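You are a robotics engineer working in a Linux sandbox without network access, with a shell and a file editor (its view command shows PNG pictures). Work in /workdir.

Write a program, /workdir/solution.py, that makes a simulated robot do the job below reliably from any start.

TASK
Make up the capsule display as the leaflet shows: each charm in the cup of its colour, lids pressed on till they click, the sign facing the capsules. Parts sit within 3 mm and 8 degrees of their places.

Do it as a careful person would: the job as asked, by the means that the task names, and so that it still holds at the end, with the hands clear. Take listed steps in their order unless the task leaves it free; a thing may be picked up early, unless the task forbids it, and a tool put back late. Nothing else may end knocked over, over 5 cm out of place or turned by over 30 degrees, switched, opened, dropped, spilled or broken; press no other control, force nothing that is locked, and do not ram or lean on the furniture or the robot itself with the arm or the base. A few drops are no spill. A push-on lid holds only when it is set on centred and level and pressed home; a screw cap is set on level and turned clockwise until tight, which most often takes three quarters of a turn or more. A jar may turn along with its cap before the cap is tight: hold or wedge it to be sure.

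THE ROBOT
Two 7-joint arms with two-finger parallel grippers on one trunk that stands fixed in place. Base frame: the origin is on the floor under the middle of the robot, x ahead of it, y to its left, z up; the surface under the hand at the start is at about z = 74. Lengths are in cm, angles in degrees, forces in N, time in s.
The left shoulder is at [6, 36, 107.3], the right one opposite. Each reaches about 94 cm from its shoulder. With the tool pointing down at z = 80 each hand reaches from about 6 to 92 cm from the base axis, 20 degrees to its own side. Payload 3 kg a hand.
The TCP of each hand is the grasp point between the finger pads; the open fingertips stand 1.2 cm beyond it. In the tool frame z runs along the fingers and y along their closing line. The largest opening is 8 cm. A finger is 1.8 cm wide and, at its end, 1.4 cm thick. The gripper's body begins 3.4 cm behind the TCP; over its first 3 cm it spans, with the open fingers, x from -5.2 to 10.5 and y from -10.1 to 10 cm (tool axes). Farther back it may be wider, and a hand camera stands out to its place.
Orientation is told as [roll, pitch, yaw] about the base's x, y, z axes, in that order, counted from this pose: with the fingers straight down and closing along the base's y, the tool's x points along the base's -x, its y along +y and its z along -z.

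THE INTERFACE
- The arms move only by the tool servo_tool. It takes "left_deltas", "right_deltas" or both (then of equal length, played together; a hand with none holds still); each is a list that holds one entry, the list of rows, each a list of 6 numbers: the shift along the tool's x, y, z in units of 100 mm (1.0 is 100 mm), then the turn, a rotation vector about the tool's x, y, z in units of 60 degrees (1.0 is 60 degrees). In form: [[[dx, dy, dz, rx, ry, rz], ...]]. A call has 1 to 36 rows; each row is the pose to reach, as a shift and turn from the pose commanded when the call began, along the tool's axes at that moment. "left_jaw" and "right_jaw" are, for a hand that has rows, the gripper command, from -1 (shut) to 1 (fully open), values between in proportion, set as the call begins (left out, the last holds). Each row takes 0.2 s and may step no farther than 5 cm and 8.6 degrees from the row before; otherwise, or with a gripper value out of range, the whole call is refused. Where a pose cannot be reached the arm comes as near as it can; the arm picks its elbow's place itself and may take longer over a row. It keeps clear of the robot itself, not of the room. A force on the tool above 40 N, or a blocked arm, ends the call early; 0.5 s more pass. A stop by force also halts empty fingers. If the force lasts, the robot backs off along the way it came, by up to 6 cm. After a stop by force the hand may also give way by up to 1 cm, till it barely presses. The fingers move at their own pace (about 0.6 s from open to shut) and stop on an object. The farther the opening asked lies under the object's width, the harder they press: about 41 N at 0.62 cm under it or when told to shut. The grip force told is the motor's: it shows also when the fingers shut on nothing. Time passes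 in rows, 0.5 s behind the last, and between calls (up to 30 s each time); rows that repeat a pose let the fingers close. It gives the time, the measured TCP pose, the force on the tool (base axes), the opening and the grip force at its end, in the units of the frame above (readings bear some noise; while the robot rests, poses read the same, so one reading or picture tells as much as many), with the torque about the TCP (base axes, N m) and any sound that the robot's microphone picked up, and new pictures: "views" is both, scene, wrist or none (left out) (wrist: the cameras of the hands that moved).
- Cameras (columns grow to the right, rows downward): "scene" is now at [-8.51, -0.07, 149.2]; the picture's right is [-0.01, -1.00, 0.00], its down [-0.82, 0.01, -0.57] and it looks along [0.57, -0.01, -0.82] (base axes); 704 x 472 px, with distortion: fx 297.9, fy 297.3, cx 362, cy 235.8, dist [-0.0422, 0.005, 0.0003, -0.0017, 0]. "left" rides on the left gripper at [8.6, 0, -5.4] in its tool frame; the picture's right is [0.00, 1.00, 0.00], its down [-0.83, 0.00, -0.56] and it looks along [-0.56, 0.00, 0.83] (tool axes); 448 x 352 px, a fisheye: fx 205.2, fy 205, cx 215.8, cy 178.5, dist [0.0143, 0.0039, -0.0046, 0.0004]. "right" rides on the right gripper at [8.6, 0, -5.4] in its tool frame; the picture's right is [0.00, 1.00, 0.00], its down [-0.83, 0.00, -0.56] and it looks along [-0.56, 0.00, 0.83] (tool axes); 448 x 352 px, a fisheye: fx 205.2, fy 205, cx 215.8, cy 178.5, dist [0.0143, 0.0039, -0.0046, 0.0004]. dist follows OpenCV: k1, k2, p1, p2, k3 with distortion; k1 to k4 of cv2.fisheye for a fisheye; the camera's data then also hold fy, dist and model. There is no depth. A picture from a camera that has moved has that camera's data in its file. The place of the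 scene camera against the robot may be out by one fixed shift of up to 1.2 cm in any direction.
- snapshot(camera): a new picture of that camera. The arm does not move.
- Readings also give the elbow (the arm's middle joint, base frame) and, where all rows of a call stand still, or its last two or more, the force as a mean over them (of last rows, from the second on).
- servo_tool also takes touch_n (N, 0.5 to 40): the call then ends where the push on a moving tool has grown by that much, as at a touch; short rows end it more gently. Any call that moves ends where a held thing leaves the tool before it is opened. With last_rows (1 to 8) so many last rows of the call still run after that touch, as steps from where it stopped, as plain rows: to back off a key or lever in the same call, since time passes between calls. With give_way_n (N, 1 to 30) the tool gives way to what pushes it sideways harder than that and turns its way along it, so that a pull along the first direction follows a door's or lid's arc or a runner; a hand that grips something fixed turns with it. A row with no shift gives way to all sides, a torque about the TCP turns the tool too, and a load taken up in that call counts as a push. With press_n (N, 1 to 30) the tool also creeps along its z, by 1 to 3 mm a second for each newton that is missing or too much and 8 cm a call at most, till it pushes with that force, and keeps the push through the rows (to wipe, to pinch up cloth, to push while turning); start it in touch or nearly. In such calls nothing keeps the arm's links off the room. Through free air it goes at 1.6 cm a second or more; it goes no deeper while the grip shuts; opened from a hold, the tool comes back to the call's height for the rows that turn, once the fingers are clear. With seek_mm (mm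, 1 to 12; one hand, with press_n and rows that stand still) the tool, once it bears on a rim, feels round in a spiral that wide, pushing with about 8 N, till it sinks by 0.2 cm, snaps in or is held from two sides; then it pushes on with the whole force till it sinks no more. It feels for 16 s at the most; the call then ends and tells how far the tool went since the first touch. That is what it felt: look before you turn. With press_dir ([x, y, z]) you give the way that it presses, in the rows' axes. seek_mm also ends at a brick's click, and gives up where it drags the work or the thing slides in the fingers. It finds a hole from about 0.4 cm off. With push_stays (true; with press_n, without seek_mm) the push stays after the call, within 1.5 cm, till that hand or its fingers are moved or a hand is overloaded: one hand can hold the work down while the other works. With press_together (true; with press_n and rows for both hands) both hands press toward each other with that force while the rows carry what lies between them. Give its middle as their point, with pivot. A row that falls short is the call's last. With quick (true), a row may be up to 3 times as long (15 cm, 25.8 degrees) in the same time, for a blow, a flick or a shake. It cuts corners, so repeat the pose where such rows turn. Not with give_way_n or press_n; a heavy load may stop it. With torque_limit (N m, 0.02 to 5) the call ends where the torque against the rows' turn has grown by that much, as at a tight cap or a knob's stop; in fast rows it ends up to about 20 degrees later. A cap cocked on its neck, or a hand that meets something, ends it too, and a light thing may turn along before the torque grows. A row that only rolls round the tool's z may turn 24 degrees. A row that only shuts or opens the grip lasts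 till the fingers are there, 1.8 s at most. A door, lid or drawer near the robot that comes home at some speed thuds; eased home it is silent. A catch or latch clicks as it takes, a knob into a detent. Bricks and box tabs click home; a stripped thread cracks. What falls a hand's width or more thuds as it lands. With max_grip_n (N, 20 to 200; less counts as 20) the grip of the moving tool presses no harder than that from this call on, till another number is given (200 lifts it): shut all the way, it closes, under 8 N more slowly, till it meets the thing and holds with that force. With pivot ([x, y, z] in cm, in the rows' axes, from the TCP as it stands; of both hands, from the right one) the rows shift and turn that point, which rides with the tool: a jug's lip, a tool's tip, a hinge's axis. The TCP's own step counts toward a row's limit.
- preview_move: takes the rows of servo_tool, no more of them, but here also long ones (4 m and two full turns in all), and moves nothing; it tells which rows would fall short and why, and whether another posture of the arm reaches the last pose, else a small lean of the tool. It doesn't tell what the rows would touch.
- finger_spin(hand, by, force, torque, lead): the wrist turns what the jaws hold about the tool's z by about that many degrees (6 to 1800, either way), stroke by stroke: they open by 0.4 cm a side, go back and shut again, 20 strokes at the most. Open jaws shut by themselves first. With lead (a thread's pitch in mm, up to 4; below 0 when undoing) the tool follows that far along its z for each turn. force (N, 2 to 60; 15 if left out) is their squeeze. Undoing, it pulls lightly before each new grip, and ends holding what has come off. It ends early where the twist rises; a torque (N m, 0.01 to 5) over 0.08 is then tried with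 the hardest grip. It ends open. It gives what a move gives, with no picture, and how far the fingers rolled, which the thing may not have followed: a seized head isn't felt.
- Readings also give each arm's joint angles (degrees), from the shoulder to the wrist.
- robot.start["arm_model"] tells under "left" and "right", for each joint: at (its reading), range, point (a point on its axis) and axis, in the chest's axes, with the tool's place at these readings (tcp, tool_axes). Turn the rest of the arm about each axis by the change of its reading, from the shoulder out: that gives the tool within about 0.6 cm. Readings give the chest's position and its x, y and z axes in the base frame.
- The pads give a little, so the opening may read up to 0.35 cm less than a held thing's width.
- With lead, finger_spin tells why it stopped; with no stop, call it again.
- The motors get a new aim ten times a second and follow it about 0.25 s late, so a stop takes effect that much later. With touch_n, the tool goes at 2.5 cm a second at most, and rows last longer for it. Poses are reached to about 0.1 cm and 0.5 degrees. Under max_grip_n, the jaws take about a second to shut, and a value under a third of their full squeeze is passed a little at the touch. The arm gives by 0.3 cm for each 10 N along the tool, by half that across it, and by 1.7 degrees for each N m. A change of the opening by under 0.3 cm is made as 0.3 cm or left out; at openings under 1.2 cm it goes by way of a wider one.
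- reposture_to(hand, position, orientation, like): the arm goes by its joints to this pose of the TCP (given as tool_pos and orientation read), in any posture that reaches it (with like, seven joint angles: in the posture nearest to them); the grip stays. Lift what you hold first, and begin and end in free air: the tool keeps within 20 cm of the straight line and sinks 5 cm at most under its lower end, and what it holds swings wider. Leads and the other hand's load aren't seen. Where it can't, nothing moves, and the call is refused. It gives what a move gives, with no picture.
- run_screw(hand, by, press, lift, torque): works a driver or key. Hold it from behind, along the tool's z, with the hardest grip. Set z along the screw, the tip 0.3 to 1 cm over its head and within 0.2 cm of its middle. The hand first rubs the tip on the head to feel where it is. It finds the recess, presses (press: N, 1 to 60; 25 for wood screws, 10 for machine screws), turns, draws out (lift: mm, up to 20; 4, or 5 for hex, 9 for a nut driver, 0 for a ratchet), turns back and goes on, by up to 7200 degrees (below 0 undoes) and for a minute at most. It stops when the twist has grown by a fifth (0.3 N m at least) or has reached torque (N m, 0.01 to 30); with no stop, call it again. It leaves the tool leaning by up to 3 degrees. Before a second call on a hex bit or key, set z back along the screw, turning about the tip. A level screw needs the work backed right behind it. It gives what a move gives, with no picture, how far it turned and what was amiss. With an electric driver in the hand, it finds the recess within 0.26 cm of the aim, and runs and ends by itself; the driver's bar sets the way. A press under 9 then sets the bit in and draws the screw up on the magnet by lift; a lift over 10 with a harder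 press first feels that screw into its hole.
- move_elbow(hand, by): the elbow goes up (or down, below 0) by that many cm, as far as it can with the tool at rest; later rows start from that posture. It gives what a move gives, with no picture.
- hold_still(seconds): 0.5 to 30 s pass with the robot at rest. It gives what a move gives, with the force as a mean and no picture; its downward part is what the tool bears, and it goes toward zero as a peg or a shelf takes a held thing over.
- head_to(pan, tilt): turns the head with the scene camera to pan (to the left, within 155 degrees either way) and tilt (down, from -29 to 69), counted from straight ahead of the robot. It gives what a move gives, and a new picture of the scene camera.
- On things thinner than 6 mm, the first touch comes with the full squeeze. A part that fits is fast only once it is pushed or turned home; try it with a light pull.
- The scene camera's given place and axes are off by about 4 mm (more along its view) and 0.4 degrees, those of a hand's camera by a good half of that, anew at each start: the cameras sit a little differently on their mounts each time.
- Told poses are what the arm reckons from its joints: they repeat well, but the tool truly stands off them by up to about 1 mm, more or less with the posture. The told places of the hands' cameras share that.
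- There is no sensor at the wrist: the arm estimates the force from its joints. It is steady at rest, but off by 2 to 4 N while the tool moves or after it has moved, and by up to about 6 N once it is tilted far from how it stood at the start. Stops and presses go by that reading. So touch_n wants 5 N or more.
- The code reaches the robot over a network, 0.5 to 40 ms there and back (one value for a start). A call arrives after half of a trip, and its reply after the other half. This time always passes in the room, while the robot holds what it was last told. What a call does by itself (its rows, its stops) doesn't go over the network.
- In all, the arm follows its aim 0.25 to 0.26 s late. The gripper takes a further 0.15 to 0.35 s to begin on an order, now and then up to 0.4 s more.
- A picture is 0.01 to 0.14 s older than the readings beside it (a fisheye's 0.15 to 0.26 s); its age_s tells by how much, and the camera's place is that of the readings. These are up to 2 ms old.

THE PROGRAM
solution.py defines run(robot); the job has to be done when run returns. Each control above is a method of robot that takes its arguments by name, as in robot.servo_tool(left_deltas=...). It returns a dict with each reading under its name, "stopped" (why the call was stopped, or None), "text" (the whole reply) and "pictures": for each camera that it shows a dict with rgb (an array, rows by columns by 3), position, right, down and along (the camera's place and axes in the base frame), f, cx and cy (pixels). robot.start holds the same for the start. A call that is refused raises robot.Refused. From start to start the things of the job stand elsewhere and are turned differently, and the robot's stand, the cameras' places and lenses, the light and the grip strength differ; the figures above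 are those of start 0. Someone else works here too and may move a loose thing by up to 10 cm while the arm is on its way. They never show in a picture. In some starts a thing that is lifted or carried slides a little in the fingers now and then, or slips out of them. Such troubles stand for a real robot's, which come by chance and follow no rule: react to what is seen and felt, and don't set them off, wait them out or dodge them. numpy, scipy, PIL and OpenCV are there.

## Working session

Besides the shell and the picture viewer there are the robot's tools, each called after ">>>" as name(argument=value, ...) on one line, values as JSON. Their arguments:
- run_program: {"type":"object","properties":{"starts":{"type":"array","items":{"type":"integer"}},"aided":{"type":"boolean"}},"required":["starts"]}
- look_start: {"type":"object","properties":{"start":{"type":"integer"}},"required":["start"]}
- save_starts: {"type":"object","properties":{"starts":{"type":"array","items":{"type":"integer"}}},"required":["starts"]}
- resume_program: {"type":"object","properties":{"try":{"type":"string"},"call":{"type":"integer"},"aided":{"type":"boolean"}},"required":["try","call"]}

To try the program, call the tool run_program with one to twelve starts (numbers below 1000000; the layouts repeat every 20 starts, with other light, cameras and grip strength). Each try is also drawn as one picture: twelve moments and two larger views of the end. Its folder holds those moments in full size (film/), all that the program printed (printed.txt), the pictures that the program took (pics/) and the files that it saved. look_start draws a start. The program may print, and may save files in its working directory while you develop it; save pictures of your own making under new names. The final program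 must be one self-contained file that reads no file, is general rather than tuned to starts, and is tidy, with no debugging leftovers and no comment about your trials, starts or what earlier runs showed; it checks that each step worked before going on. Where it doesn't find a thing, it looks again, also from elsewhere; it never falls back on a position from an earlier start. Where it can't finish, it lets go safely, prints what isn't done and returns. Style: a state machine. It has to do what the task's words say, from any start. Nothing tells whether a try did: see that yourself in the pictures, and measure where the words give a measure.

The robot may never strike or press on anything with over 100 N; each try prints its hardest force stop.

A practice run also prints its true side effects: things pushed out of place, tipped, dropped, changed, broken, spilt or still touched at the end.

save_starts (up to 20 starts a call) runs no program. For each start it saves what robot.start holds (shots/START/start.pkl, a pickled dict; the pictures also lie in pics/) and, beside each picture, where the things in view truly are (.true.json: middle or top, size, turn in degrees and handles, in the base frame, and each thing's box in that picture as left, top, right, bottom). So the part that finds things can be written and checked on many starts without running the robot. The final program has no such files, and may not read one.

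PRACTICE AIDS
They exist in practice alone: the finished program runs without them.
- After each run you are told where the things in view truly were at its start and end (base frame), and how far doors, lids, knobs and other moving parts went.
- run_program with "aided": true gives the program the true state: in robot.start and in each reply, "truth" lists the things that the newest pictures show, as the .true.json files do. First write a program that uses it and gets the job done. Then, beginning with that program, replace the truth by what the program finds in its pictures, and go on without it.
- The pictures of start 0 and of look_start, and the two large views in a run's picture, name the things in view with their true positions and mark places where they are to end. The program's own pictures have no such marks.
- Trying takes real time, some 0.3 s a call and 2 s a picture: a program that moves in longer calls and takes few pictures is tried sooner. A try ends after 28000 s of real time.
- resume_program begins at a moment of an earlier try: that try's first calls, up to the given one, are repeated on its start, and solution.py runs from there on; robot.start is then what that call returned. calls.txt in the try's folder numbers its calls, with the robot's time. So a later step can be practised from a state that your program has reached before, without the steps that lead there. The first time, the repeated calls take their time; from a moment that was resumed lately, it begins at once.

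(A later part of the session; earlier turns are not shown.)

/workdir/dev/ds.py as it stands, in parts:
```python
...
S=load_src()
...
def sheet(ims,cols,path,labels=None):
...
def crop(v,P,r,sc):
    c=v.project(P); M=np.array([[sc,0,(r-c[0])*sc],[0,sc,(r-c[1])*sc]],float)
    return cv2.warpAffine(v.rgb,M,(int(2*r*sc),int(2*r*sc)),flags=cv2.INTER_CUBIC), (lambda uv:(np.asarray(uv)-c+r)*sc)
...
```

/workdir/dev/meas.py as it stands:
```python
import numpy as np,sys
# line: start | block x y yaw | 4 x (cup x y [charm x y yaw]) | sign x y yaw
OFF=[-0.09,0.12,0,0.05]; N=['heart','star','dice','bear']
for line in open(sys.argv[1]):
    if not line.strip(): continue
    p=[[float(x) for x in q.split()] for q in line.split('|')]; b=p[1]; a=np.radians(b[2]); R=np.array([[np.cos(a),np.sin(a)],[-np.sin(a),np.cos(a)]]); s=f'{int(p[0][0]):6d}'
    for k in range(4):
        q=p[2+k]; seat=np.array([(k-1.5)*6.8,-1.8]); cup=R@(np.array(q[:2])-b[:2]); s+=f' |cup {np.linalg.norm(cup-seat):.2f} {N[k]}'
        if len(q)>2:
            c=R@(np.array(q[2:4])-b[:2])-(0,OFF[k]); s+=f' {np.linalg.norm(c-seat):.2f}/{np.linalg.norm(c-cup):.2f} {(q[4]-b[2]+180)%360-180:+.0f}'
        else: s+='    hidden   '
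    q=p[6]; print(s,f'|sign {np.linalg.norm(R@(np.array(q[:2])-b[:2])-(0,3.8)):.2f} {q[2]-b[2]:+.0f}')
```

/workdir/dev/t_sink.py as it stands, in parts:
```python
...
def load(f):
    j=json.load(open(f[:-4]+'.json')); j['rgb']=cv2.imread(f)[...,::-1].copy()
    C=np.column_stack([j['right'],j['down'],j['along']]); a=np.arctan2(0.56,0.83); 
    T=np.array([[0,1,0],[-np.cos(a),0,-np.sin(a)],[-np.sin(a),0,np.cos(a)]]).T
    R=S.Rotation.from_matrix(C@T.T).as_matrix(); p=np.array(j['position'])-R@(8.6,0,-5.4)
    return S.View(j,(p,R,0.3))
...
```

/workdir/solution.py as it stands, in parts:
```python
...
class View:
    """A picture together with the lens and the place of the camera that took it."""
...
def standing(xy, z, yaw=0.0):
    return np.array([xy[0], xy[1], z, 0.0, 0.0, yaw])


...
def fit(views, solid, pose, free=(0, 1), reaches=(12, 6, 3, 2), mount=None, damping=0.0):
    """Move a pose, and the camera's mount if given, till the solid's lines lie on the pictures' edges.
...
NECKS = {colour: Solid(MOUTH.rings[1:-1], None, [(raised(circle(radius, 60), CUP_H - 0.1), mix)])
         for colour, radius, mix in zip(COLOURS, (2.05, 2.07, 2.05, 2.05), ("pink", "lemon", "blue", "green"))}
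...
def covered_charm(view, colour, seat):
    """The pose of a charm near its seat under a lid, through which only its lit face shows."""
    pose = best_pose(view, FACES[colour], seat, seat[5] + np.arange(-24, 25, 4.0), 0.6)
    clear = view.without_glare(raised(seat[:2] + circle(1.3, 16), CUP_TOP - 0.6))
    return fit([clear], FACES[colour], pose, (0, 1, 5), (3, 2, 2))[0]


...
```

>>> run_program(starts=[84624,85725,86826,87927,88028,89129,90230,91331,92440,93553,94656,95758])

```text
start 84624: the program ran to its end; ended at 779 s after 387 calls; force stops 0; side effects: none; picture: runs/052_start84624/film.png
truly, at the start (base frame, cm): capsule display block middle [49.5, 1.0, 75.2], turned -90.0 degrees; capsule cup middle [36.1, 25.3, 75.3], turned -170.0 degrees; heart charm middle [46.9, 18.5, 74.6], turned 83.0 degrees; capsule cup middle [32.1, 15.8, 75.3], turned -152.0 degrees; star charm middle [58.4, -12.7, 74.6], turned -135.0 degrees; capsule cup middle [35.2, 34.7, 75.3], turned -86.0 degrees; dice charm middle [51.9, -16.5, 74.8], turned -151.0 degrees; capsule cup middle [46.2, 28.8, 75.3], turned -139.0 degrees; bear charm middle [52.6, 21.2, 74.6], turned 14.0 degrees; capsule sign middle [54.6, -24.4, 78.8], turned -85.0 degrees; capsule lid middle [33.5, -6.0, 75.3], turned -14.0 degrees; capsule lid middle [34.8, -18.5, 75.3], turned -158.0 degrees; capsule lid middle [35.2, -28.6, 75.3], turned -113.0 degrees; capsule lid middle [55.4, -34.9, 75.3], turned -174.0 degrees; sign rest middle [54.6, -24.4, 75.1], turned -85.0 degrees; leaflet middle [76.4, -9.1, 87.3], turned -78.0 degrees
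truly, at the end (base frame, cm): capsule display block middle [49.5, 1.0, 75.2], turned -90.0 degrees; capsule cup middle [47.8, 11.1, 76.7], turned -171.0 degrees; heart charm middle [47.7, 11.1, 76.4], turned -89.0 degrees; capsule cup middle [47.7, 4.3, 76.7], turned -151.0 degrees; star charm middle [47.8, 4.4, 76.4], turned -88.0 degrees; capsule cup middle [47.8, -2.4, 76.7], turned -88.0 degrees; dice charm middle [47.7, -2.5, 76.6], turned -90.0 degrees; capsule cup middle [47.7, -9.2, 76.7], turned -135.0 degrees; bear charm middle [47.8, -9.3, 76.4], turned -87.0 degrees; capsule sign middle [53.3, 1.1, 79.6], turned -90.0 degrees; capsule lid middle [47.8, 11.0, 79.0], turned -15.0 degrees; capsule lid middle [47.7, 4.4, 79.0], turned -157.0 degrees; capsule lid middle [47.8, -2.4, 79.0], turned -113.0 degrees; capsule lid middle [47.7, -9.2, 79.0], turned -176.0 degrees; letter bead middle [39.9, 55.4, 75.6], turned -95.0 degrees; flower bead middle [39.9, 50.8, 75.4], turned -90.0 degrees
The display is made up.

start 85725: the program ran to its end; ended at 829 s after 413 calls; force stops 0; side effects: none; picture: runs/052_start85725/film.png
truly, at the start (base frame, cm): capsule display block middle [54.5, -4.2, 75.2], turned -89.0 degrees; capsule cup middle [62.7, 28.8, 75.3], turned -171.0 degrees; heart charm middle [43.1, -6.3, 74.6], turned 41.0 degrees; capsule cup middle [64.9, -11.1, 75.3], turned -161.0 degrees; star charm middle [43.8, -0.7, 74.6], turned -70.0 degrees; capsule cup middle [46.7, 17.6, 75.3], turned 36.0 degrees; dice charm middle [52.2, -30.8, 74.8], turned 89.0 degrees; capsule cup middle [41.0, 6.0, 75.3], turned 45.0 degrees; bear charm middle [36.7, 25.2, 74.6], turned 51.0 degrees; capsule sign middle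 [63.0, -32.5, 78.8], turned -62.0 degrees; capsule lid middle [33.9, -12.1, 75.3], turned 66.0 degrees; capsule lid middle [33.9, -33.1, 75.3], turned -35.0 degrees; capsule lid middle [58.0, -22.5, 75.3], turned 0.0 degrees; capsule lid middle [41.3, -20.6, 75.3], turned -92.0 degrees; sign rest middle [63.0, -32.5, 75.1], turned -62.0 degrees; leaflet middle [83.1, -9.4, 87.3], turned -82.0 degrees
truly, at the end (base frame, cm): capsule display block middle [54.5, -4.5, 75.2], turned -90.0 degrees; capsule cup middle [52.8, 5.8, 76.7], turned -171.0 degrees; heart charm middle [52.7, 5.8, 76.4], turned -90.0 degrees; capsule cup middle [52.8, -1.0, 76.7], turned 159.0 degrees; star charm middle [53.0, -1.0, 76.4], turned -90.0 degrees; capsule cup middle [52.8, -7.8, 76.7], turned 37.0 degrees; dice charm middle [52.9, -7.7, 76.6], turned -91.0 degrees; capsule cup middle [52.9, -14.7, 76.7], turned 37.0 degrees; bear charm middle [52.9, -14.6, 76.4], turned -89.0 degrees; capsule sign middle [58.3, -4.4, 79.6], turned -89.0 degrees; capsule lid middle [52.8, -1.1, 79.0], turned 66.0 degrees; capsule lid middle [52.9, -14.7, 78.9], turned -35.0 degrees; capsule lid middle [52.8, 5.8, 79.0], turned -5.0 degrees; capsule lid middle [52.8, -7.7, 79.0], turned -102.0 degrees; letter bead middle [44.9, 50.4, 75.6], turned -95.0 degrees; flower bead middle [44.9, 45.8, 75.4], turned -90.0 degrees
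The display is made up.

start 86826: the program ran to its end; ended at 886 s after 460 calls; force stops 0; side effects: none; picture: runs/052_start86826/film.png
truly, at the start (base frame, cm): capsule display block middle [64.0, -10.6, 75.2], turned 100.0 degrees; capsule cup middle [59.5, 22.8, 75.3], turned -8.0 degrees; heart charm middle [49.1, -4.2, 74.6], turned 65.0 degrees; capsule cup middle [48.4, -13.2, 75.3], turned -107.0 degrees; star charm middle [74.5, 8.2, 74.6], turned -37.0 degrees; capsule cup middle [38.8, 5.1, 75.3], turned 124.0 degrees; dice charm middle [52.1, -39.5, 74.8], turned 151.0 degrees; capsule cup middle [37.9, 24.2, 75.3], turned -9.0 degrees; bear charm middle [53.1, 5.6, 74.6], turned 166.0 degrees; capsule sign middle [67.5, -35.4, 78.8], turned -69.0 degrees; capsule lid middle [48.8, -21.3, 75.3], turned 73.0 degrees; capsule lid middle [40.1, -22.4, 75.3], turned -63.0 degrees; capsule lid middle [54.9, -31.3, 75.3], turned -69.0 degrees; capsule lid middle [42.5, -30.8, 75.3], turned -84.0 degrees; leaflet middle [84.1, -17.5, 87.3], turned -91.0 degrees; sign rest middle [67.5, -35.4, 75.1], turned -69.0 degrees
truly, at the end (base frame, cm): capsule display block middle [64.0, -10.7, 75.2], turned 100.0 degrees; capsule cup middle [67.7, -20.3, 76.7], turned -6.0 degrees; capsule cup middle [66.5, -13.6, 76.7], turned -106.0 degrees; star charm middle [66.3, -13.7, 76.4], turned 101.0 degrees; capsule cup middle [65.2, -7.0, 76.7], turned 135.0 degrees; dice charm middle [65.3, -7.1, 76.6], turned 100.0 degrees; capsule cup middle [64.0, -0.3, 76.7], turned -3.0 degrees; bear charm middle [63.9, -0.3, 76.4], turned 100.0 degrees; capsule sign middle [60.3, -11.3, 79.6], turned 100.0 degrees; capsule lid middle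 [67.7, -20.4, 79.0], turned 54.0 degrees; capsule lid middle [64.0, -0.3, 78.9], turned -64.0 degrees; capsule lid middle [66.5, -13.6, 79.0], turned -67.0 degrees; capsule lid middle [65.3, -7.1, 79.0], turned -84.0 degrees; letter bead middle [49.9, 45.4, 75.6], turned -95.0 degrees; flower bead middle [49.9, 40.8, 75.4], turned -90.0 degrees; bead bar middle [58.5, 58.5, 81.0], turned -90.0 degrees
Setback in carry (charm of the blue capsule): stopped in row 12 (right hand): the held thing left the tool
The display is made up.

start 87927: the program ran to its end; ended at 819 s after 400 calls; force stops 0; side effects: none; picture: runs/052_start87927/film.png
truly, at the start (base frame, cm): capsule display block middle [59.5, -9.0, 75.2], turned -90.0 degrees; capsule cup middle [50.1, 11.3, 75.3], turned 88.0 degrees; heart charm middle [42.5, -14.8, 74.6], turned -160.0 degrees; capsule cup middle [69.9, -10.0, 75.3], turned 127.0 degrees; star charm middle [36.5, -24.8, 74.6], turned -72.0 degrees; capsule cup middle [47.4, 20.7, 75.3], turned 180.0 degrees; dice charm middle [55.4, -27.0, 74.8], turned 38.0 degrees; capsule cup middle [56.2, 19.3, 75.3], turned -143.0 degrees; bear charm middle [41.4, 17.8, 74.6], turned -160.0 degrees; capsule sign middle [67.0, -38.3, 78.8], turned -103.0 degrees; capsule lid middle [43.8, -22.8, 75.3], turned 16.0 degrees; capsule lid middle [45.9, -0.2, 75.3], turned 77.0 degrees; capsule lid middle [58.1, -35.3, 75.3], turned -33.0 degrees; capsule lid middle [59.2, -43.0, 75.3], turned 0.0 degrees; sign rest middle [67.0, -38.3, 75.1], turned -103.0 degrees; leaflet middle [87.8, -17.5, 87.3], turned -98.0 degrees
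truly, at the end (base frame, cm): capsule display block middle [59.5, -9.1, 75.2], turned -90.0 degrees; capsule cup middle [57.8, 1.2, 76.7], turned 89.0 degrees; heart charm middle [57.7, 1.2, 76.4], turned -90.0 degrees; capsule cup middle [57.7, -5.6, 76.7], turned 87.0 degrees; star charm middle [58.0, -5.7, 76.4], turned -90.0 degrees; capsule cup middle [57.7, -12.5, 76.7], turned -169.0 degrees; dice charm middle [57.8, -12.6, 76.6], turned -90.0 degrees; capsule cup middle [57.7, -19.2, 76.7], turned -144.0 degrees; capsule sign middle [63.3, -9.0, 79.6], turned -90.0 degrees; capsule lid middle [57.7, 1.2, 79.0], turned 15.0 degrees; capsule lid middle [57.7, -5.6, 78.9], turned 76.0 degrees; capsule lid middle [57.7, -12.4, 79.0], turned -42.0 degrees; capsule lid middle [57.7, -19.2, 79.0], turned -2.0 degrees; letter bead middle [49.9, 45.4, 75.6], turned -95.0 degrees; flower bead middle [49.9, 40.8, 75.4], turned -90.0 degrees; bead bar middle [58.5, 58.5, 81.0], turned -90.0 degrees
The display is made up.

start 88028: the program ran to its end; ended at 836 s after 438 calls; force stops 0; side effects: none; picture: runs/052_start88028/film.png
truly, at the start (base frame, cm): capsule display block middle [50.3, 0.8, 75.2], turned -92.0 degrees; capsule cup middle [37.0, 20.0, 75.3], turned 158.0 degrees; heart charm middle [26.0, 10.3, 74.6], turned -34.0 degrees; capsule cup middle [27.9, 17.7, 75.3], turned -5.0 degrees; star charm middle [35.6, -5.8, 74.6], turned 118.0 degrees; capsule cup middle [27.0, -4.1, 75.3], turned 147.0 degrees; dice charm middle [40.9, -2.2, 74.8], turned 41.0 degrees; capsule cup middle [33.7, 6.8, 75.3], turned -134.0 degrees; bear charm middle [51.4, -16.7, 74.6], turned 42.0 degrees; capsule sign middle [56.9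, -28.0, 78.8], turned -88.0 degrees; capsule lid middle [38.6, -12.3, 75.3], turned -16.0 degrees; capsule lid middle [35.1, -20.2, 75.3], turned 81.0 degrees; capsule lid middle [38.6, -28.3, 75.3], turned -104.0 degrees; capsule lid middle [60.7, -18.0, 75.3], turned -95.0 degrees; leaflet middle [74.8, 14.8, 87.3], turned -99.0 degrees; sign rest middle [56.9, -28.0, 75.1], turned -88.0 degrees
truly, at the end (base frame, cm): capsule display block middle [50.3, 0.7, 75.2], turned -92.0 degrees; capsule cup middle [48.9, 10.9, 76.7], turned 156.0 degrees; heart charm middle [48.8, 10.9, 76.4], turned -93.0 degrees; capsule cup middle [48.6, 4.1, 76.7], turned -9.0 degrees; star charm middle [48.7, 4.1, 76.4], turned -92.0 degrees; capsule cup middle [48.5, -2.6, 76.7], turned 145.0 degrees; capsule cup middle [48.2, -9.5, 76.7], turned -136.0 degrees; bear charm middle [48.3, -9.4, 76.4], turned -92.0 degrees; capsule sign middle [54.1, 0.5, 79.6], turned -92.0 degrees; capsule lid middle [48.9, 10.9, 79.0], turned -8.0 degrees; capsule lid middle [48.5, -2.6, 78.9], turned 70.0 degrees; capsule lid middle [48.2, -9.5, 79.0], turned -107.0 degrees; capsule lid middle [48.6, 4.1, 78.9], turned -77.0 degrees; letter bead middle [39.9, 55.4, 75.6], turned -95.0 degrees; flower bead middle [39.9, 50.8, 75.4], turned -90.0 degrees; letter bead middle [45.5, 50.8, 75.6], turned -93.0 degrees
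The display is made up.

start 89129: the program ran to its end; ended at 698 s after 365 calls; force stops 0; side effects: none; picture: runs/052_start89129/film.png
truly, at the start (base frame, cm): capsule display block middle [49.5, 6.0, 75.2], turned -90.0 degrees; capsule cup middle [41.3, 34.3, 75.3], turned 167.0 degrees; heart charm middle [27.9, 5.1, 74.6], turned 4.0 degrees; capsule cup middle [36.1, 13.3, 75.3], turned 99.0 degrees; star charm middle [61.5, 8.2, 74.6], turned 176.0 degrees; capsule cup middle [37.9, 21.5, 75.3], turned -94.0 degrees; dice charm middle [28.2, 14.5, 74.8], turned 107.0 degrees; capsule cup middle [45.8, 25.7, 75.3], turned -18.0 degrees; bear charm middle [27.0, 21.7, 74.6], turned 9.0 degrees; capsule sign middle [46.9, -19.2, 78.8], turned -70.0 degrees; capsule lid middle [28.3, -14.1, 75.3], turned -152.0 degrees; capsule lid middle [59.9, -12.5, 75.3], turned -90.0 degrees; capsule lid middle [36.1, 2.8, 75.3], turned -37.0 degrees; capsule lid middle [36.6, -28.1, 75.3], turned 163.0 degrees; sign rest middle [46.9, -19.2, 75.1], turned -70.0 degrees; cracked bead middle [51.1, 46.6, 75.6], turned -95.0 degrees
truly, at the end (base frame, cm): capsule display block middle [49.4, 5.6, 75.2], turned -91.0 degrees; capsule cup middle [47.8, 15.8, 76.7], turned 167.0 degrees; heart charm middle [47.7, 15.8, 76.4], turned -91.0 degrees; capsule cup middle [47.7, 9.1, 76.7], turned 98.0 degrees; star charm middle [47.8, 9.1, 76.4], turned -91.0 degrees; capsule cup middle [47.6, 2.1, 76.7], turned -75.0 degrees; dice charm middle [47.6, 2.2, 76.6], turned -90.0 degrees; capsule cup middle [47.7, -4.5, 76.7], turned -18.0 degrees; bear charm middle [47.7, -4.5, 76.4], turned -89.0 degrees; capsule sign middle [53.2,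 5.5, 79.6], turned -90.0 degrees; capsule lid middle [47.6, 2.1, 79.0], turned -154.0 degrees; capsule lid middle [47.7, 9.1, 78.9], turned -49.0 degrees; capsule lid middle [47.8, 15.9, 79.0], turned -38.0 degrees; capsule lid middle [47.7, -4.5, 79.0], turned 163.0 degrees; screw-on key ring middle [39.9, 46.5, 77.0], turned -90.0 degrees; star bead middle [40.0, 51.2, 75.4], turned -90.0 degrees
The display is made up.

start 90230: the program ran to its end; ended at 1083 s after 539 calls; force stops 0; side effects: none; picture: runs/052_start90230/film.png
truly, at the start (base frame, cm): capsule display block middle [47.1, -1.8, 75.2], turned 92.0 degrees; capsule cup middle [35.7, 28.8, 75.3], turned 101.0 degrees; heart charm middle [57.9, 7.3, 74.6], turned 94.0 degrees; capsule cup middle [33.0, 16.6, 75.3], turned -15.0 degrees; star charm middle [34.2, -14.0, 74.6], turned -69.0 degrees; capsule cup middle [24.1, 11.6, 75.3], turned -47.0 degrees; dice charm middle [43.2, -31.9, 74.8], turned 169.0 degrees; capsule cup middle [53.8, 23.2, 75.3], turned -147.0 degrees; bear charm middle [42.4, 27.7, 74.6], turned -144.0 degrees; capsule sign middle [42.6, -23.9, 78.8], turned -82.0 degrees; capsule lid middle [25.4, -3.1, 75.3], turned -96.0 degrees; capsule lid middle [32.2, 5.1, 75.3], turned -78.0 degrees; capsule lid middle [32.6, -3.8, 75.3], turned 88.0 degrees; capsule lid middle [33.2, -36.6, 75.3], turned 69.0 degrees; sign rest middle [42.6, -23.9, 75.1], turned -82.0 degrees; bead loop middle [89.9, 19.5, 104.1], turned -86.0 degrees
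truly, at the end (base frame, cm): capsule display block middle [47.1, -1.8, 75.2], turned 92.0 degrees; capsule cup middle [49.3, -12.0, 76.7], turned 73.0 degrees; heart charm middle [49.3, -11.9, 76.4], turned 91.0 degrees; capsule cup middle [48.9, -5.1, 76.7], turned -15.0 degrees; star charm middle [49.0, -5.1, 76.4], turned 91.0 degrees; capsule cup middle [48.8, 1.6, 76.7], turned -44.0 degrees; dice charm middle [48.9, 1.7, 76.6], turned 90.0 degrees; capsule cup middle [48.7, 8.5, 76.7], turned -145.0 degrees; bear charm middle [48.6, 8.5, 76.4], turned 92.0 degrees; capsule sign middle [43.4, -1.8, 79.6], turned 92.0 degrees; capsule lid middle [48.9, -5.1, 78.9], turned -123.0 degrees; capsule lid middle [48.8, 1.7, 79.0], turned -56.0 degrees; capsule lid middle [49.3, -12.0, 78.9], turned 39.0 degrees; capsule lid middle [48.7, 8.5, 79.0], turned 60.0 degrees; letter bead middle [39.9, 50.4, 75.6], turned -95.0 degrees; spare bead middle [45.5, 50.4, 75.6], turned -89.0 degrees
The display is made up.

start 91331: the program ran to its end; ended at 893 s after 445 calls; force stops 0; side effects: none; picture: runs/052_start91331/film.png
truly, at the start (base frame, cm): capsule display block middle [54.4, 11.0, 75.2], turned 90.0 degrees; capsule cup middle [49.2, 33.3, 75.3], turned -85.0 degrees; heart charm middle [42.5, 6.2, 74.6], turned -43.0 degrees; capsule cup middle [35.5, 5.4, 75.3], turned -86.0 degrees; star charm middle [30.8, -9.5, 74.6], turned 114.0 degrees; capsule cup middle [31.7, 12.8, 75.3], turned 126.0 degrees; dice charm middle [42.0, -1.2, 74.8], turned -76.0 degrees; capsule cup middle [39.8, 23.9, 75.3], turned -113.0 degrees; bear charm middle [33.1, 41.0, 74.6], turned 82.0 degrees; capsule sign middle [48.4, -18.3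, 78.8], turned -85.0 degrees; capsule lid middle [28.6, -23.5, 75.3], turned 121.0 degrees; capsule lid middle [66.2, -25.3, 75.3], turned -96.0 degrees; capsule lid middle [38.3, -12.2, 75.3], turned 158.0 degrees; capsule lid middle [37.1, -24.4, 75.3], turned 59.0 degrees; sign rest middle [48.4, -18.3, 75.1], turned -85.0 degrees; leaflet middle [74.8, 11.5, 87.3], turned -86.0 degrees
truly, at the end (base frame, cm): capsule display block middle [54.5, 10.8, 75.2], turned 90.0 degrees; capsule cup middle [56.4, 0.6, 76.7], turned -86.0 degrees; capsule cup middle [56.3, 7.6, 76.7], turned -105.0 degrees; star charm middle [56.2, 7.6, 76.4], turned 90.0 degrees; capsule cup middle [56.1, 14.3, 76.7], turned 132.0 degrees; dice charm middle [56.1, 14.3, 76.6], turned 91.0 degrees; capsule cup middle [56.3, 21.0, 76.7], turned -113.0 degrees; bear charm middle [56.2, 21.1, 76.4], turned 91.0 degrees; capsule sign middle [50.7, 10.7, 79.6], turned 90.0 degrees; capsule lid middle [56.3, 21.1, 79.0], turned 119.0 degrees; capsule lid middle [56.2, 14.3, 79.0], turned -95.0 degrees; capsule lid middle [56.4, 0.6, 78.9], turned 159.0 degrees; capsule lid middle [56.4, 7.6, 78.9], turned 77.0 degrees; screw-on key ring middle [39.9, 46.5, 77.0], turned -90.0 degrees; star bead middle [40.0, 51.2, 75.4], turned -90.0 degrees; flower bead middle [39.9, 55.8, 75.4], turned -90.0 degrees
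The display is made up.

start 92440: the program ran to its end; ended at 821 s after 416 calls; force stops 0; side effects: none; picture: runs/052_start92440/film.png
truly, at the start (base frame, cm): capsule display block middle [53.0, 15.2, 75.2], turned -90.0 degrees; capsule cup middle [31.1, 11.8, 75.3], turned 173.0 degrees; heart charm middle [37.2, -6.4, 74.6], turned 31.0 degrees; capsule cup middle [30.6, 19.3, 75.3], turned 88.0 degrees; star charm middle [43.1, -4.2, 74.6], turned 62.0 degrees; capsule cup middle [43.9, 34.6, 75.3], turned -32.0 degrees; dice charm middle [61.5, 13.3, 74.8], turned -133.0 degrees; capsule cup middle [61.6, 35.0, 75.3], turned 69.0 degrees; bear charm middle [42.5, 12.1, 74.6], turned -138.0 degrees; capsule sign middle [42.9, -17.1, 78.8], turned -65.0 degrees; capsule lid middle [28.5, 2.4, 75.3], turned 81.0 degrees; capsule lid middle [39.3, 6.0, 75.3], turned -5.0 degrees; capsule lid middle [51.1, -6.4, 75.3], turned 112.0 degrees; capsule lid middle [27.7, -20.2, 75.3], turned -53.0 degrees; sign rest middle [42.9, -17.1, 75.1], turned -65.0 degrees; cracked bead middle [51.1, 51.6, 75.6], turned -95.0 degrees
truly, at the end (base frame, cm): capsule display block middle [53.0, 15.2, 75.2], turned -90.0 degrees; capsule cup middle [51.3, 25.3, 76.7], turned 171.0 degrees; heart charm middle [51.2, 25.4, 76.4], turned -90.0 degrees; capsule cup middle [51.3, 18.5, 76.7], turned 88.0 degrees; star charm middle [51.4, 18.5, 76.4], turned -90.0 degrees; capsule cup middle [51.3, 11.7, 76.7], turned -33.0 degrees; dice charm middle [51.3, 11.7, 76.6], turned -90.0 degrees; capsule cup middle [51.2, 4.9, 76.7], turned 69.0 degrees; bear charm middle [51.3, 4.9, 76.4], turned -89.0 degrees; capsule sign middle [56.8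, 15.1, 79.6], turned -90.0 degrees; capsule lid middle [51.3, 11.7, 78.9], turned 79.0 degrees; capsule lid middle [51.3, 25.3, 78.9], turned -7.0 degrees; capsule lid middle [51.3, 18.5, 79.0], turned 74.0 degrees; capsule lid middle [51.2, 4.9, 79.0], turned -52.0 degrees; screw-on key ring middle [39.9, 51.5, 77.0], turned -90.0 degrees; star bead middle [40.0, 56.2, 75.4], turned -90.0 degrees
The display is made up.

start 93553: the program ran to its end; ended at 779 s after 386 calls; force stops 0; side effects: none; picture: runs/052_start93553/film.png
truly, at the start (base frame, cm): capsule display block middle [53.4, -3.1, 75.2], turned 91.0 degrees; capsule cup middle [32.8, 21.6, 75.3], turned 84.0 degrees; heart charm middle [57.3, 22.7, 74.6], turned -159.0 degrees; capsule cup middle [27.6, 10.5, 75.3], turned 7.0 degrees; star charm middle [37.8, -14.9, 74.6], turned 34.0 degrees; capsule cup middle [44.5, 31.4, 75.3], turned -53.0 degrees; dice charm middle [37.8, -19.2, 74.8], turned 170.0 degrees; capsule cup middle [45.2, 19.5, 75.3], turned 96.0 degrees; bear charm middle [63.8, 28.8, 74.6], turned -140.0 degrees; capsule sign middle [48.2, -26.7, 78.8], turned -90.0 degrees; capsule lid middle [29.7, -30.4, 75.3], turned -124.0 degrees; capsule lid middle [40.1, -28.0, 75.3], turned 99.0 degrees; capsule lid middle [28.8, -19.9, 75.3], turned -104.0 degrees; capsule lid middle [39.8, -4.6, 75.3], turned 130.0 degrees; sign rest middle [48.2, -26.7, 75.1], turned -90.0 degrees; leaflet middle [76.7, -6.8, 87.3], turned -79.0 degrees
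truly, at the end (base frame, cm): capsule display block middle [53.3, -3.3, 75.2], turned 91.0 degrees; capsule cup middle [55.2, -13.5, 76.7], turned 86.0 degrees; heart charm middle [55.3, -13.5, 76.4], turned 91.0 degrees; capsule cup middle [55.1, -6.7, 76.7], turned 8.0 degrees; star charm middle [54.9, -6.6, 76.4], turned 91.0 degrees; capsule cup middle [55.1, 0.0, 76.7], turned -51.0 degrees; dice charm middle [55.0, 0.0, 76.6], turned 91.0 degrees; capsule cup middle [55.0, 6.8, 76.7], turned 97.0 degrees; bear charm middle [54.9, 6.8, 76.4], turned 92.0 degrees; capsule sign middle [49.5, -3.4, 79.6], turned 91.0 degrees; capsule lid middle [55.0, 6.9, 79.0], turned -123.0 degrees; capsule lid middle [55.1, -6.7, 78.9], turned 53.0 degrees; capsule lid middle [55.1, 0.0, 78.9], turned -104.0 degrees; capsule lid middle [55.2, -13.5, 79.0], turned 132.0 degrees; letter bead middle [39.9, 55.4, 75.6], turned -95.0 degrees; flower bead middle [39.9, 50.8, 75.4], turned -90.0 degrees
The display is made up.

start 94656: the program ran to its end; ended at 795 s after 390 calls; force stops 0; side effects: none; picture: runs/052_start94656/film.png
truly, at the start (base frame, cm): capsule display block middle [56.7, 12.4, 75.2], turned 89.0 degrees; capsule cup middle [31.7, 17.3, 75.3], turned 0.0 degrees; heart charm middle [40.9, 18.2, 74.6], turned 2.0 degrees; capsule cup middle [34.2, 25.6, 75.3], turned 96.0 degrees; star charm middle [52.7, -6.7, 74.6], turned 101.0 degrees; capsule cup middle [34.9, -8.6, 75.3], turned -172.0 degrees; dice charm middle [64.1, -14.9, 74.8], turned 145.0 degrees; capsule cup middle [33.8, 42.1, 75.3], turned -112.0 degrees; bear charm middle [42.7, 38.0, 74.6], turned -151.0 degrees; capsule sign middle [57.1, -17.2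, 78.8], turned -73.0 degrees; capsule lid middle [40.1, 6.9, 75.3], turned 119.0 degrees; capsule lid middle [33.1, -25.1, 75.3], turned 54.0 degrees; capsule lid middle [41.9, -16.4, 75.3], turned -81.0 degrees; capsule lid middle [44.5, -4.0, 75.3], turned 73.0 degrees; sign rest middle [57.1, -17.2, 75.1], turned -73.0 degrees; bead loop middle [94.9, 29.5, 104.1], turned -86.0 degrees
truly, at the end (base frame, cm): capsule display block middle [56.7, 12.3, 75.2], turned 90.0 degrees; capsule cup middle [58.5, 2.2, 76.7], turned 0.0 degrees; heart charm middle [58.6, 2.2, 76.4], turned 90.0 degrees; capsule cup middle [58.5, 8.9, 76.7], turned 96.0 degrees; capsule cup middle [58.6, 15.7, 76.7], turned -172.0 degrees; capsule cup middle [58.6, 22.5, 76.7], turned -112.0 degrees; capsule sign middle [52.9, 12.4, 79.6], turned 90.0 degrees; capsule lid middle [58.5, 2.2, 79.0], turned 118.0 degrees; capsule lid middle [58.7, 22.6, 79.0], turned 53.0 degrees; capsule lid middle [58.6, 15.7, 79.0], turned -81.0 degrees; capsule lid middle [58.5, 8.8, 79.0], turned 73.0 degrees; screw-on key ring middle [44.9, 46.5, 77.0], turned -90.0 degrees; star bead middle [45.0, 51.2, 75.4], turned -90.0 degrees; flower bead middle [44.9, 55.8, 75.4], turned -90.0 degrees; letter bead middle [44.9, 60.4, 75.6], turned -95.0 degrees; spare bead middle [50.5, 51.2, 75.6], turned -86.0 degrees
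The display is made up.

start 95758: the program ran to its end; ended at 882 s after 443 calls; force stops 0; side effects: none; picture: runs/052_start95758/film.png
truly, at the start (base frame, cm): capsule display block middle [64.3, -12.7, 75.2], turned -22.0 degrees; capsule cup middle [56.9, 16.1, 75.3], turned -3.0 degrees; heart charm middle [75.4, -26.8, 74.6], turned -159.0 degrees; capsule cup middle [50.4, 32.8, 75.3], turned 73.0 degrees; star charm middle [51.2, 16.1, 74.6], turned -116.0 degrees; capsule cup middle [49.4, 8.3, 75.3], turned 128.0 degrees; dice charm middle [50.5, 1.9, 74.8], turned -111.0 degrees; capsule cup middle [63.7, 5.1, 75.3], turned -131.0 degrees; bear charm middle [69.8, 12.1, 74.6], turned -95.0 degrees; capsule sign middle [74.8, -34.6, 78.8], turned -54.0 degrees; capsule lid middle [49.4, -39.3, 75.3], turned -81.0 degrees; capsule lid middle [64.0, -30.2, 75.3], turned 121.0 degrees; capsule lid middle [55.8, -30.2, 75.3], turned -139.0 degrees; capsule lid middle [47.7, -31.4, 75.3], turned -163.0 degrees; screw-on key ring middle [59.9, 31.5, 77.0], turned -90.0 degrees; star bead middle [60.0, 36.2, 75.4], turned -90.0 degrees
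truly, at the end (base frame, cm): capsule display block middle [64.0, -12.4, 75.2], turned -22.0 degrees; capsule cup middle [54.0, -10.3, 76.7], turned -6.0 degrees; capsule cup middle [60.2, -12.7, 76.7], turned 71.0 degrees; capsule cup middle [66.5, -15.4, 76.7], turned 135.0 degrees; dice charm middle [66.6, -15.4, 76.6], turned -23.0 degrees; capsule cup middle [72.8, -18.0, 76.7], turned -132.0 degrees; bear charm middle [73.0, -18.0, 76.4], turned -22.0 degrees; capsule sign middle [65.6, -8.9, 79.6], turned -23.0 degrees; capsule lid middle [72.8, -18.0, 78.9], turned -82.0 degrees; capsule lid middle [53.9, -10.3, 79.0], turned 119.0 degrees; capsule lid middle [60.2, -12.7, 78.9], turned -140.0 degrees; capsule lid middle [66.5, -15.4, 79.0], turned -155.0 degrees; letter bead middle [59.9, 45.4, 75.6], turned -95.0 degrees; flower bead middle [59.9, 40.8, 75.4], turned -90.0 degrees; star bead middle [60.0, 36.2, 75.4], turned -90.0 degrees; spare bead middle [65.5, 45.4, 75.6], turned -89.0 degrees
The display is made up.
```

```bash
cd /workdir && cmp solution.py runs/052_start84624/solution.py && cp solution.py dev/final_052.py && cat > dev/e052.txt <<'EOF'
84624|49.5 1.0 -90|47.8 11.1 47.7 11.1 -89|47.7 4.3 47.8 4.4 -88|47.8 -2.4 47.7 -2.5 -90|47.7 -9.2 47.8 -9.3 -87|53.3 1.1 -90
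85725|54.5 -4.5 -90|52.8 5.8 52.7 5.8 -90|52.8 -1.0 53.0 -1.0 -90|52.8 -7.8 52.9 -7.7 -91|52.9 -14.7 52.9 -14.6 -89|58.3 -4.4 -89
86826|64.0 -10.7 100|67.7 -20.3|66.5 -13.6 66.3 -13.7 101|65.2 -7.0 65.3 -7.1 100|64.0 -0.3 63.9 -0.3 100|60.3 -11.3 100
87927|59.5 -9.1 -90|57.8 1.2 57.7 1.2 -90|57.7 -5.6 58.0 -5.7 -90|57.7 -12.5 57.8 -12.6 -90|57.7 -19.2|63.3 -9.0 -90
88028|50.3 0.7 -92|48.9 10.9 48.8 10.9 -93|48.6 4.1 48.7 4.1 -92|48.5 -2.6|48.2 -9.5 48.3 -9.4 -92|54.1 0.5 -92
89129|49.4 5.6 -91|47.8 15.8 47.7 15.8 -91|47.7 9.1 47.8 9.1 -91|47.6 2.1 47.6 2.2 -90|47.7 -4.5 47.7 -4.5 -89|53.2 5.5 -90
90230|47.1 -1.8 92|49.3 -12.0 49.3 -11.9 91|48.9 -5.1 49.0 -5.1 91|48.8 1.6 48.9 1.7 90|48.7 8.5 48.6 8.5 92|43.4 -1.8 92
91331|54.5 10.8 90|56.4 0.6|56.3 7.6 56.2 7.6 90|56.1 14.3 56.1 14.3 91|56.3 21.0 56.2 21.1 91|50.7 10.7 90
92440|53.0 15.2 -90|51.3 25.3 51.2 25.4 -90|51.3 18.5 51.4 18.5 -90|51.3 11.7 51.3 11.7 -90|51.2 4.9 51.3 4.9 -89|56.8 15.1 -90
93553|53.3 -3.3 91|55.2 -13.5 55.3 -13.5 91|55.1 -6.7 54.9 -6.6 91|55.1 0.0 55.0 0.0 91|55.0 6.8 54.9 6.8 92|49.5 -3.4 91
94656|56.7 12.3 90|58.5 2.2 58.6 2.2 90|58.5 8.9|58.6 15.7|58.6 22.5|52.9 12.4 90
95758|64.0 -12.4 -22|54.0 -10.3|60.2 -12.7|66.5 -15.4 66.6 -15.4 -23|72.8 -18.0 73.0 -18.0 -22|65.6 -8.9 -23
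EOF
python dev/meas.py dev/e052.txt | tr -s ' '
cd dev && cat > t_hid.py <<'EOF'
from t_sink import *
rows={l.split('|')[0]:[[float(x) for x in q.split()] for q in l.split('|')[1:]] for l in open('e052.txt')}
ims=[];lab=[]
for s,p in rows.items():
    fs=sorted((f for f in glob.glob(f'/workdir/runs/052_start{s}/pics/*.png') if 'scene' not in f),key=lambda f:int(os.path.basename(f).split('_')[0]))
    for k,col in enumerate(S.COLOURS):
        if len(p[1+k])>2: continue
        xy=np.array(p[1+k])
        f=[f for f in fs if (lambda q:np.linalg.norm(q[:2]-xy)<1.6 and q[2]<90)(np.array(json.load(open(f[:-4]+'.json'))['position']))][-1]
        v=load(f); v=S.View(dict(json.load(open(f[:-4]+'.json')),rgb=v.rgb),(v.tool[0],v.tool[1],8.0))
        cup,q=S.fit([v],S.NECKS[col],S.standing(xy,S.WELL_Z),(0,1,2),(10,5,3,2))
        seat=S.standing(cup[:2],cup[2]+0.38,p[0][2]); c=S.covered_charm(v,col,seat)
        print(s,col,os.path.basename(f),'q',round(q,2),'off cup %.2f'%np.linalg.norm((c-cup)[:2]),'turn %+.0f'%(c[5]-seat[5]))
        ims.append(crop(v,cup[:3]+(0,0,1.5),58,1.7)[0]); lab.append(f'{s} {col}')
sheet(ims,9,'/workdir/v/a.png',lab)
EOF
python t_hid.py; cd ..; sed -n '/^def run/,$p' solution.py; grep -niE 'open\(|pickle|truth|DBG|debug|start [0-9]|earlier|trial' solution.py | cut -c1-140
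```

```text
 84624 |cup 0.14 heart 0.13/0.01 +1 |cup 0.10 star 0.02/0.10 +2 |cup 0.10 dice 0.10/0.14 +0 |cup 0.00 bear 0.11/0.11 +3 |sign 0.10 +0
 85725 |cup 0.14 heart 0.13/0.01 +0 |cup 0.14 star 0.21/0.08 +0 |cup 0.14 dice 0.28/0.14 -1 |cup 0.20 bear 0.18/0.11 +1 |sign 0.10 +1
 86826 |cup 0.20 heart hidden |cup 0.19 star 0.08/0.11 +1 |cup 0.04 dice 0.13/0.14 +0 |cup 0.04 bear 0.07/0.05 +0 |sign 0.07 +0
 87927 |cup 0.14 heart 0.13/0.01 +0 |cup 0.10 star 0.18/0.21 +0 |cup 0.00 dice 0.14/0.14 +0 |cup 0.10 bear hidden |sign 0.10 +0
 88028 |cup 0.07 heart 0.07/0.01 -1 |cup 0.06 star 0.07/0.02 +0 |cup 0.12 dice hidden |cup 0.09 bear 0.11/0.11 +0 |sign 0.07 +0
 89129 |cup 0.04 heart 0.03/0.01 +0 |cup 0.08 star 0.07/0.02 +0 |cup 0.14 dice 0.07/0.10 +1 |cup 0.29 bear 0.24/0.05 +2 |sign 0.03 +1
 90230 |cup 0.08 heart 0.05/0.13 -1 |cup 0.12 star 0.11/0.22 -1 |cup 0.06 dice 0.13/0.14 -2 |cup 0.16 bear 0.12/0.05 +0 |sign 0.16 +0
 91331 |cup 0.10 heart hidden |cup 0.20 star 0.20/0.02 +0 |cup 0.22 dice 0.22/0.00 +1 |cup 0.00 bear 0.11/0.11 +1 |sign 0.10 +0
 92440 |cup 0.14 heart 0.09/0.10 +0 |cup 0.14 star 0.13/0.02 +0 |cup 0.14 dice 0.14/0.00 +0 |cup 0.10 bear 0.11/0.05 +1 |sign 0.10 +0
 93553 |cup 0.08 heart 0.08/0.01 +0 |cup 0.07 star 0.16/0.13 +0 |cup 0.14 dice 0.14/0.10 +0 |cup 0.15 bear 0.13/0.05 +1 |sign 0.03 +0
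 94656 |cup 0.10 heart 0.10/0.01 +0 |cup 0.00 star hidden |cup 0.10 dice hidden |cup 0.10 bear hidden |sign 0.10 +0
 95758 |cup 0.14 heart hidden |cup 0.10 star hidden |cup 0.06 dice 0.13/0.10 -1 |cup 0.11 bear 0.25/0.19 +0 |sign 0.18 -1
86826 pink 219_right.png q 1.0 off cup 0.00 turn +0
87927 green 418_right.png q 1.0 off cup 0.13 turn +1
88028 blue 403_right.png q 1.0 off cup 0.13 turn -2
91331 pink 355_left.png q 1.0 off cup 0.01 turn -1
94656 yellow 338_left.png q 0.88 off cup 0.08 turn +0
94656 blue 375_left.png q 1.0 off cup 0.09 turn +2
94656 green 404_left.png q 1.0 off cup 0.05 turn +0
95758 pink 359_right.png q 0.98 off cup 0.13 turn -0
95758 yellow 390_right.png q 0.82 off cup 0.04 turn -1
def run(robot):
    Job(robot).run()
572:        trial, score = np.r_[pose[:5], yaw], 0.0
573:        for points, _, outward, mix in solid.edges((view.pos - pose[:3]) @ attitude(trial)):
575:            inside, outside = (view.sample(view.mix(mix), view.project(placed(p, trial) + shifts[:, None]))
579:            best = score.max(), trial + np.r_[shifts[score.argmax()], 0, 0, 0]
```

View /workdir/v/a.png

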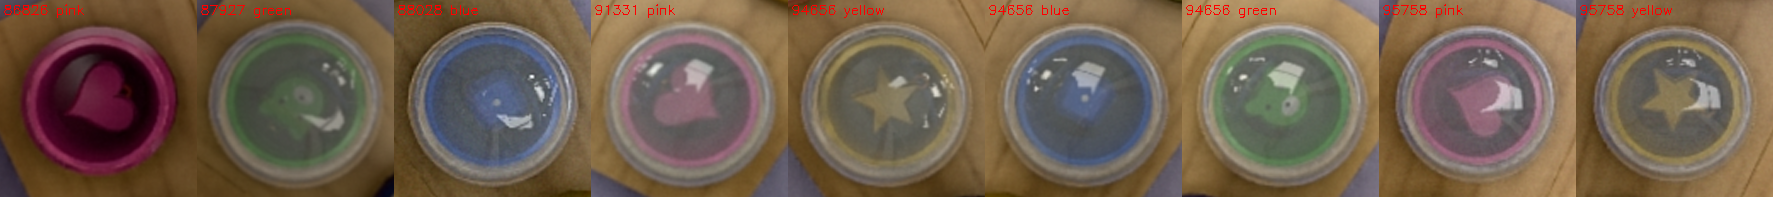

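```bash
cd /workdir && cmp solution.py dev/final_052.py && echo same && python3 -m py_compile solution.py && echo compiles && wc -l solution.py && grep -n -i -E "open\(|pickle|imread|imwrite|truth|DBG|np\.load|np\.save" solution.py | head; ls; ls -d */*052* */*86826* 2>/dev/null | head -20
```

```text
same
compiles
2133 solution.py
__pycache__
build.sh
dev
pics
runs
shots
solution.py
src
start0
survey.py
survey.txt
v
dev/e052.txt
dev/final_052.py
runs/052_start84624
runs/052_start85725
runs/052_start86826
runs/052_start86826
runs/052_start87927
runs/052_start88028
runs/052_start89129
runs/052_start90230
runs/052_start91331
runs/052_start92440
runs/052_start93553
runs/052_start94656
runs/052_start95758
```

```bash
cd /workdir && ls runs/052_start86826 && ls runs/052_start86826/pics | grep png | tail -40 && cat runs/052_start86826/printed.txt | tail -60 && ls runs/052_start86826/film && cat dev/e052.txt | head -80
```

```text
calls.txt
film
film.png
pics
printed.txt
solution.py
310_right.png
316_right.png
318_right.png
323_left.png
325_left.png
331_left.png
340_left.png
346_left.png
352_left.png
356_right.png
358_right.png
360_right.png
366_right.png
374_right.png
382_right.png
390_right.png
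392_right.png
394_right.png
396_right.png
403_right.png
411_right.png
418_right.png
420_right.png
422_right.png
424_right.png
431_right.png
439_right.png
446_right.png
449_right.png
451_right.png
453_right.png
460_right.png
468_right.png
479_right.png
481_right.png
483_right.png
489_right.png
491_right.png
493_right.png
508_right.png
Setback in carry (charm of the blue capsule): stopped in row 12 (right hand): the held thing left the tool
The display is made up.
00_0s.png
01_44s.png
02_77s.png
03_122s.png
04_154s.png
05_220s.png
06_277s.png
07_390s.png
08_480s.png
09_660s.png
10_775s.png
11_886s.png
84624|49.5 1.0 -90|47.8 11.1 47.7 11.1 -89|47.7 4.3 47.8 4.4 -88|47.8 -2.4 47.7 -2.5 -90|47.7 -9.2 47.8 -9.3 -87|53.3 1.1 -90
85725|54.5 -4.5 -90|52.8 5.8 52.7 5.8 -90|52.8 -1.0 53.0 -1.0 -90|52.8 -7.8 52.9 -7.7 -91|52.9 -14.7 52.9 -14.6 -89|58.3 -4.4 -89
86826|64.0 -10.7 100|67.7 -20.3|66.5 -13.6 66.3 -13.7 101|65.2 -7.0 65.3 -7.1 100|64.0 -0.3 63.9 -0.3 100|60.3 -11.3 100
87927|59.5 -9.1 -90|57.8 1.2 57.7 1.2 -90|57.7 -5.6 58.0 -5.7 -90|57.7 -12.5 57.8 -12.6 -90|57.7 -19.2|63.3 -9.0 -90
88028|50.3 0.7 -92|48.9 10.9 48.8 10.9 -93|48.6 4.1 48.7 4.1 -92|48.5 -2.6|48.2 -9.5 48.3 -9.4 -92|54.1 0.5 -92
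89129|49.4 5.6 -91|47.8 15.8 47.7 15.8 -91|47.7 9.1 47.8 9.1 -91|47.6 2.1 47.6 2.2 -90|47.7 -4.5 47.7 -4.5 -89|53.2 5.5 -90
90230|47.1 -1.8 92|49.3 -12.0 49.3 -11.9 91|48.9 -5.1 49.0 -5.1 91|48.8 1.6 48.9 1.7 90|48.7 8.5 48.6 8.5 92|43.4 -1.8 92
91331|54.5 10.8 90|56.4 0.6|56.3 7.6 56.2 7.6 90|56.1 14.3 56.1 14.3 91|56.3 21.0 56.2 21.1 91|50.7 10.7 90
92440|53.0 15.2 -90|51.3 25.3 51.2 25.4 -90|51.3 18.5 51.4 18.5 -90|51.3 11.7 51.3 11.7 -90|51.2 4.9 51.3 4.9 -89|56.8 15.1 -90
93553|53.3 -3.3 91|55.2 -13.5 55.3 -13.5 91|55.1 -6.7 54.9 -6.6 91|55.1 0.0 55.0 0.0 91|55.0 6.8 54.9 6.8 92|49.5 -3.4 91
94656|56.7 12.3 90|58.5 2.2 58.6 2.2 90|58.5 8.9|58.6 15.7|58.6 22.5|52.9 12.4 90
95758|64.0 -12.4 -22|54.0 -10.3|60.2 -12.7|66.5 -15.4 66.6 -15.4 -23|72.8 -18.0 73.0 -18.0 -22|65.6 -8.9 -23
```

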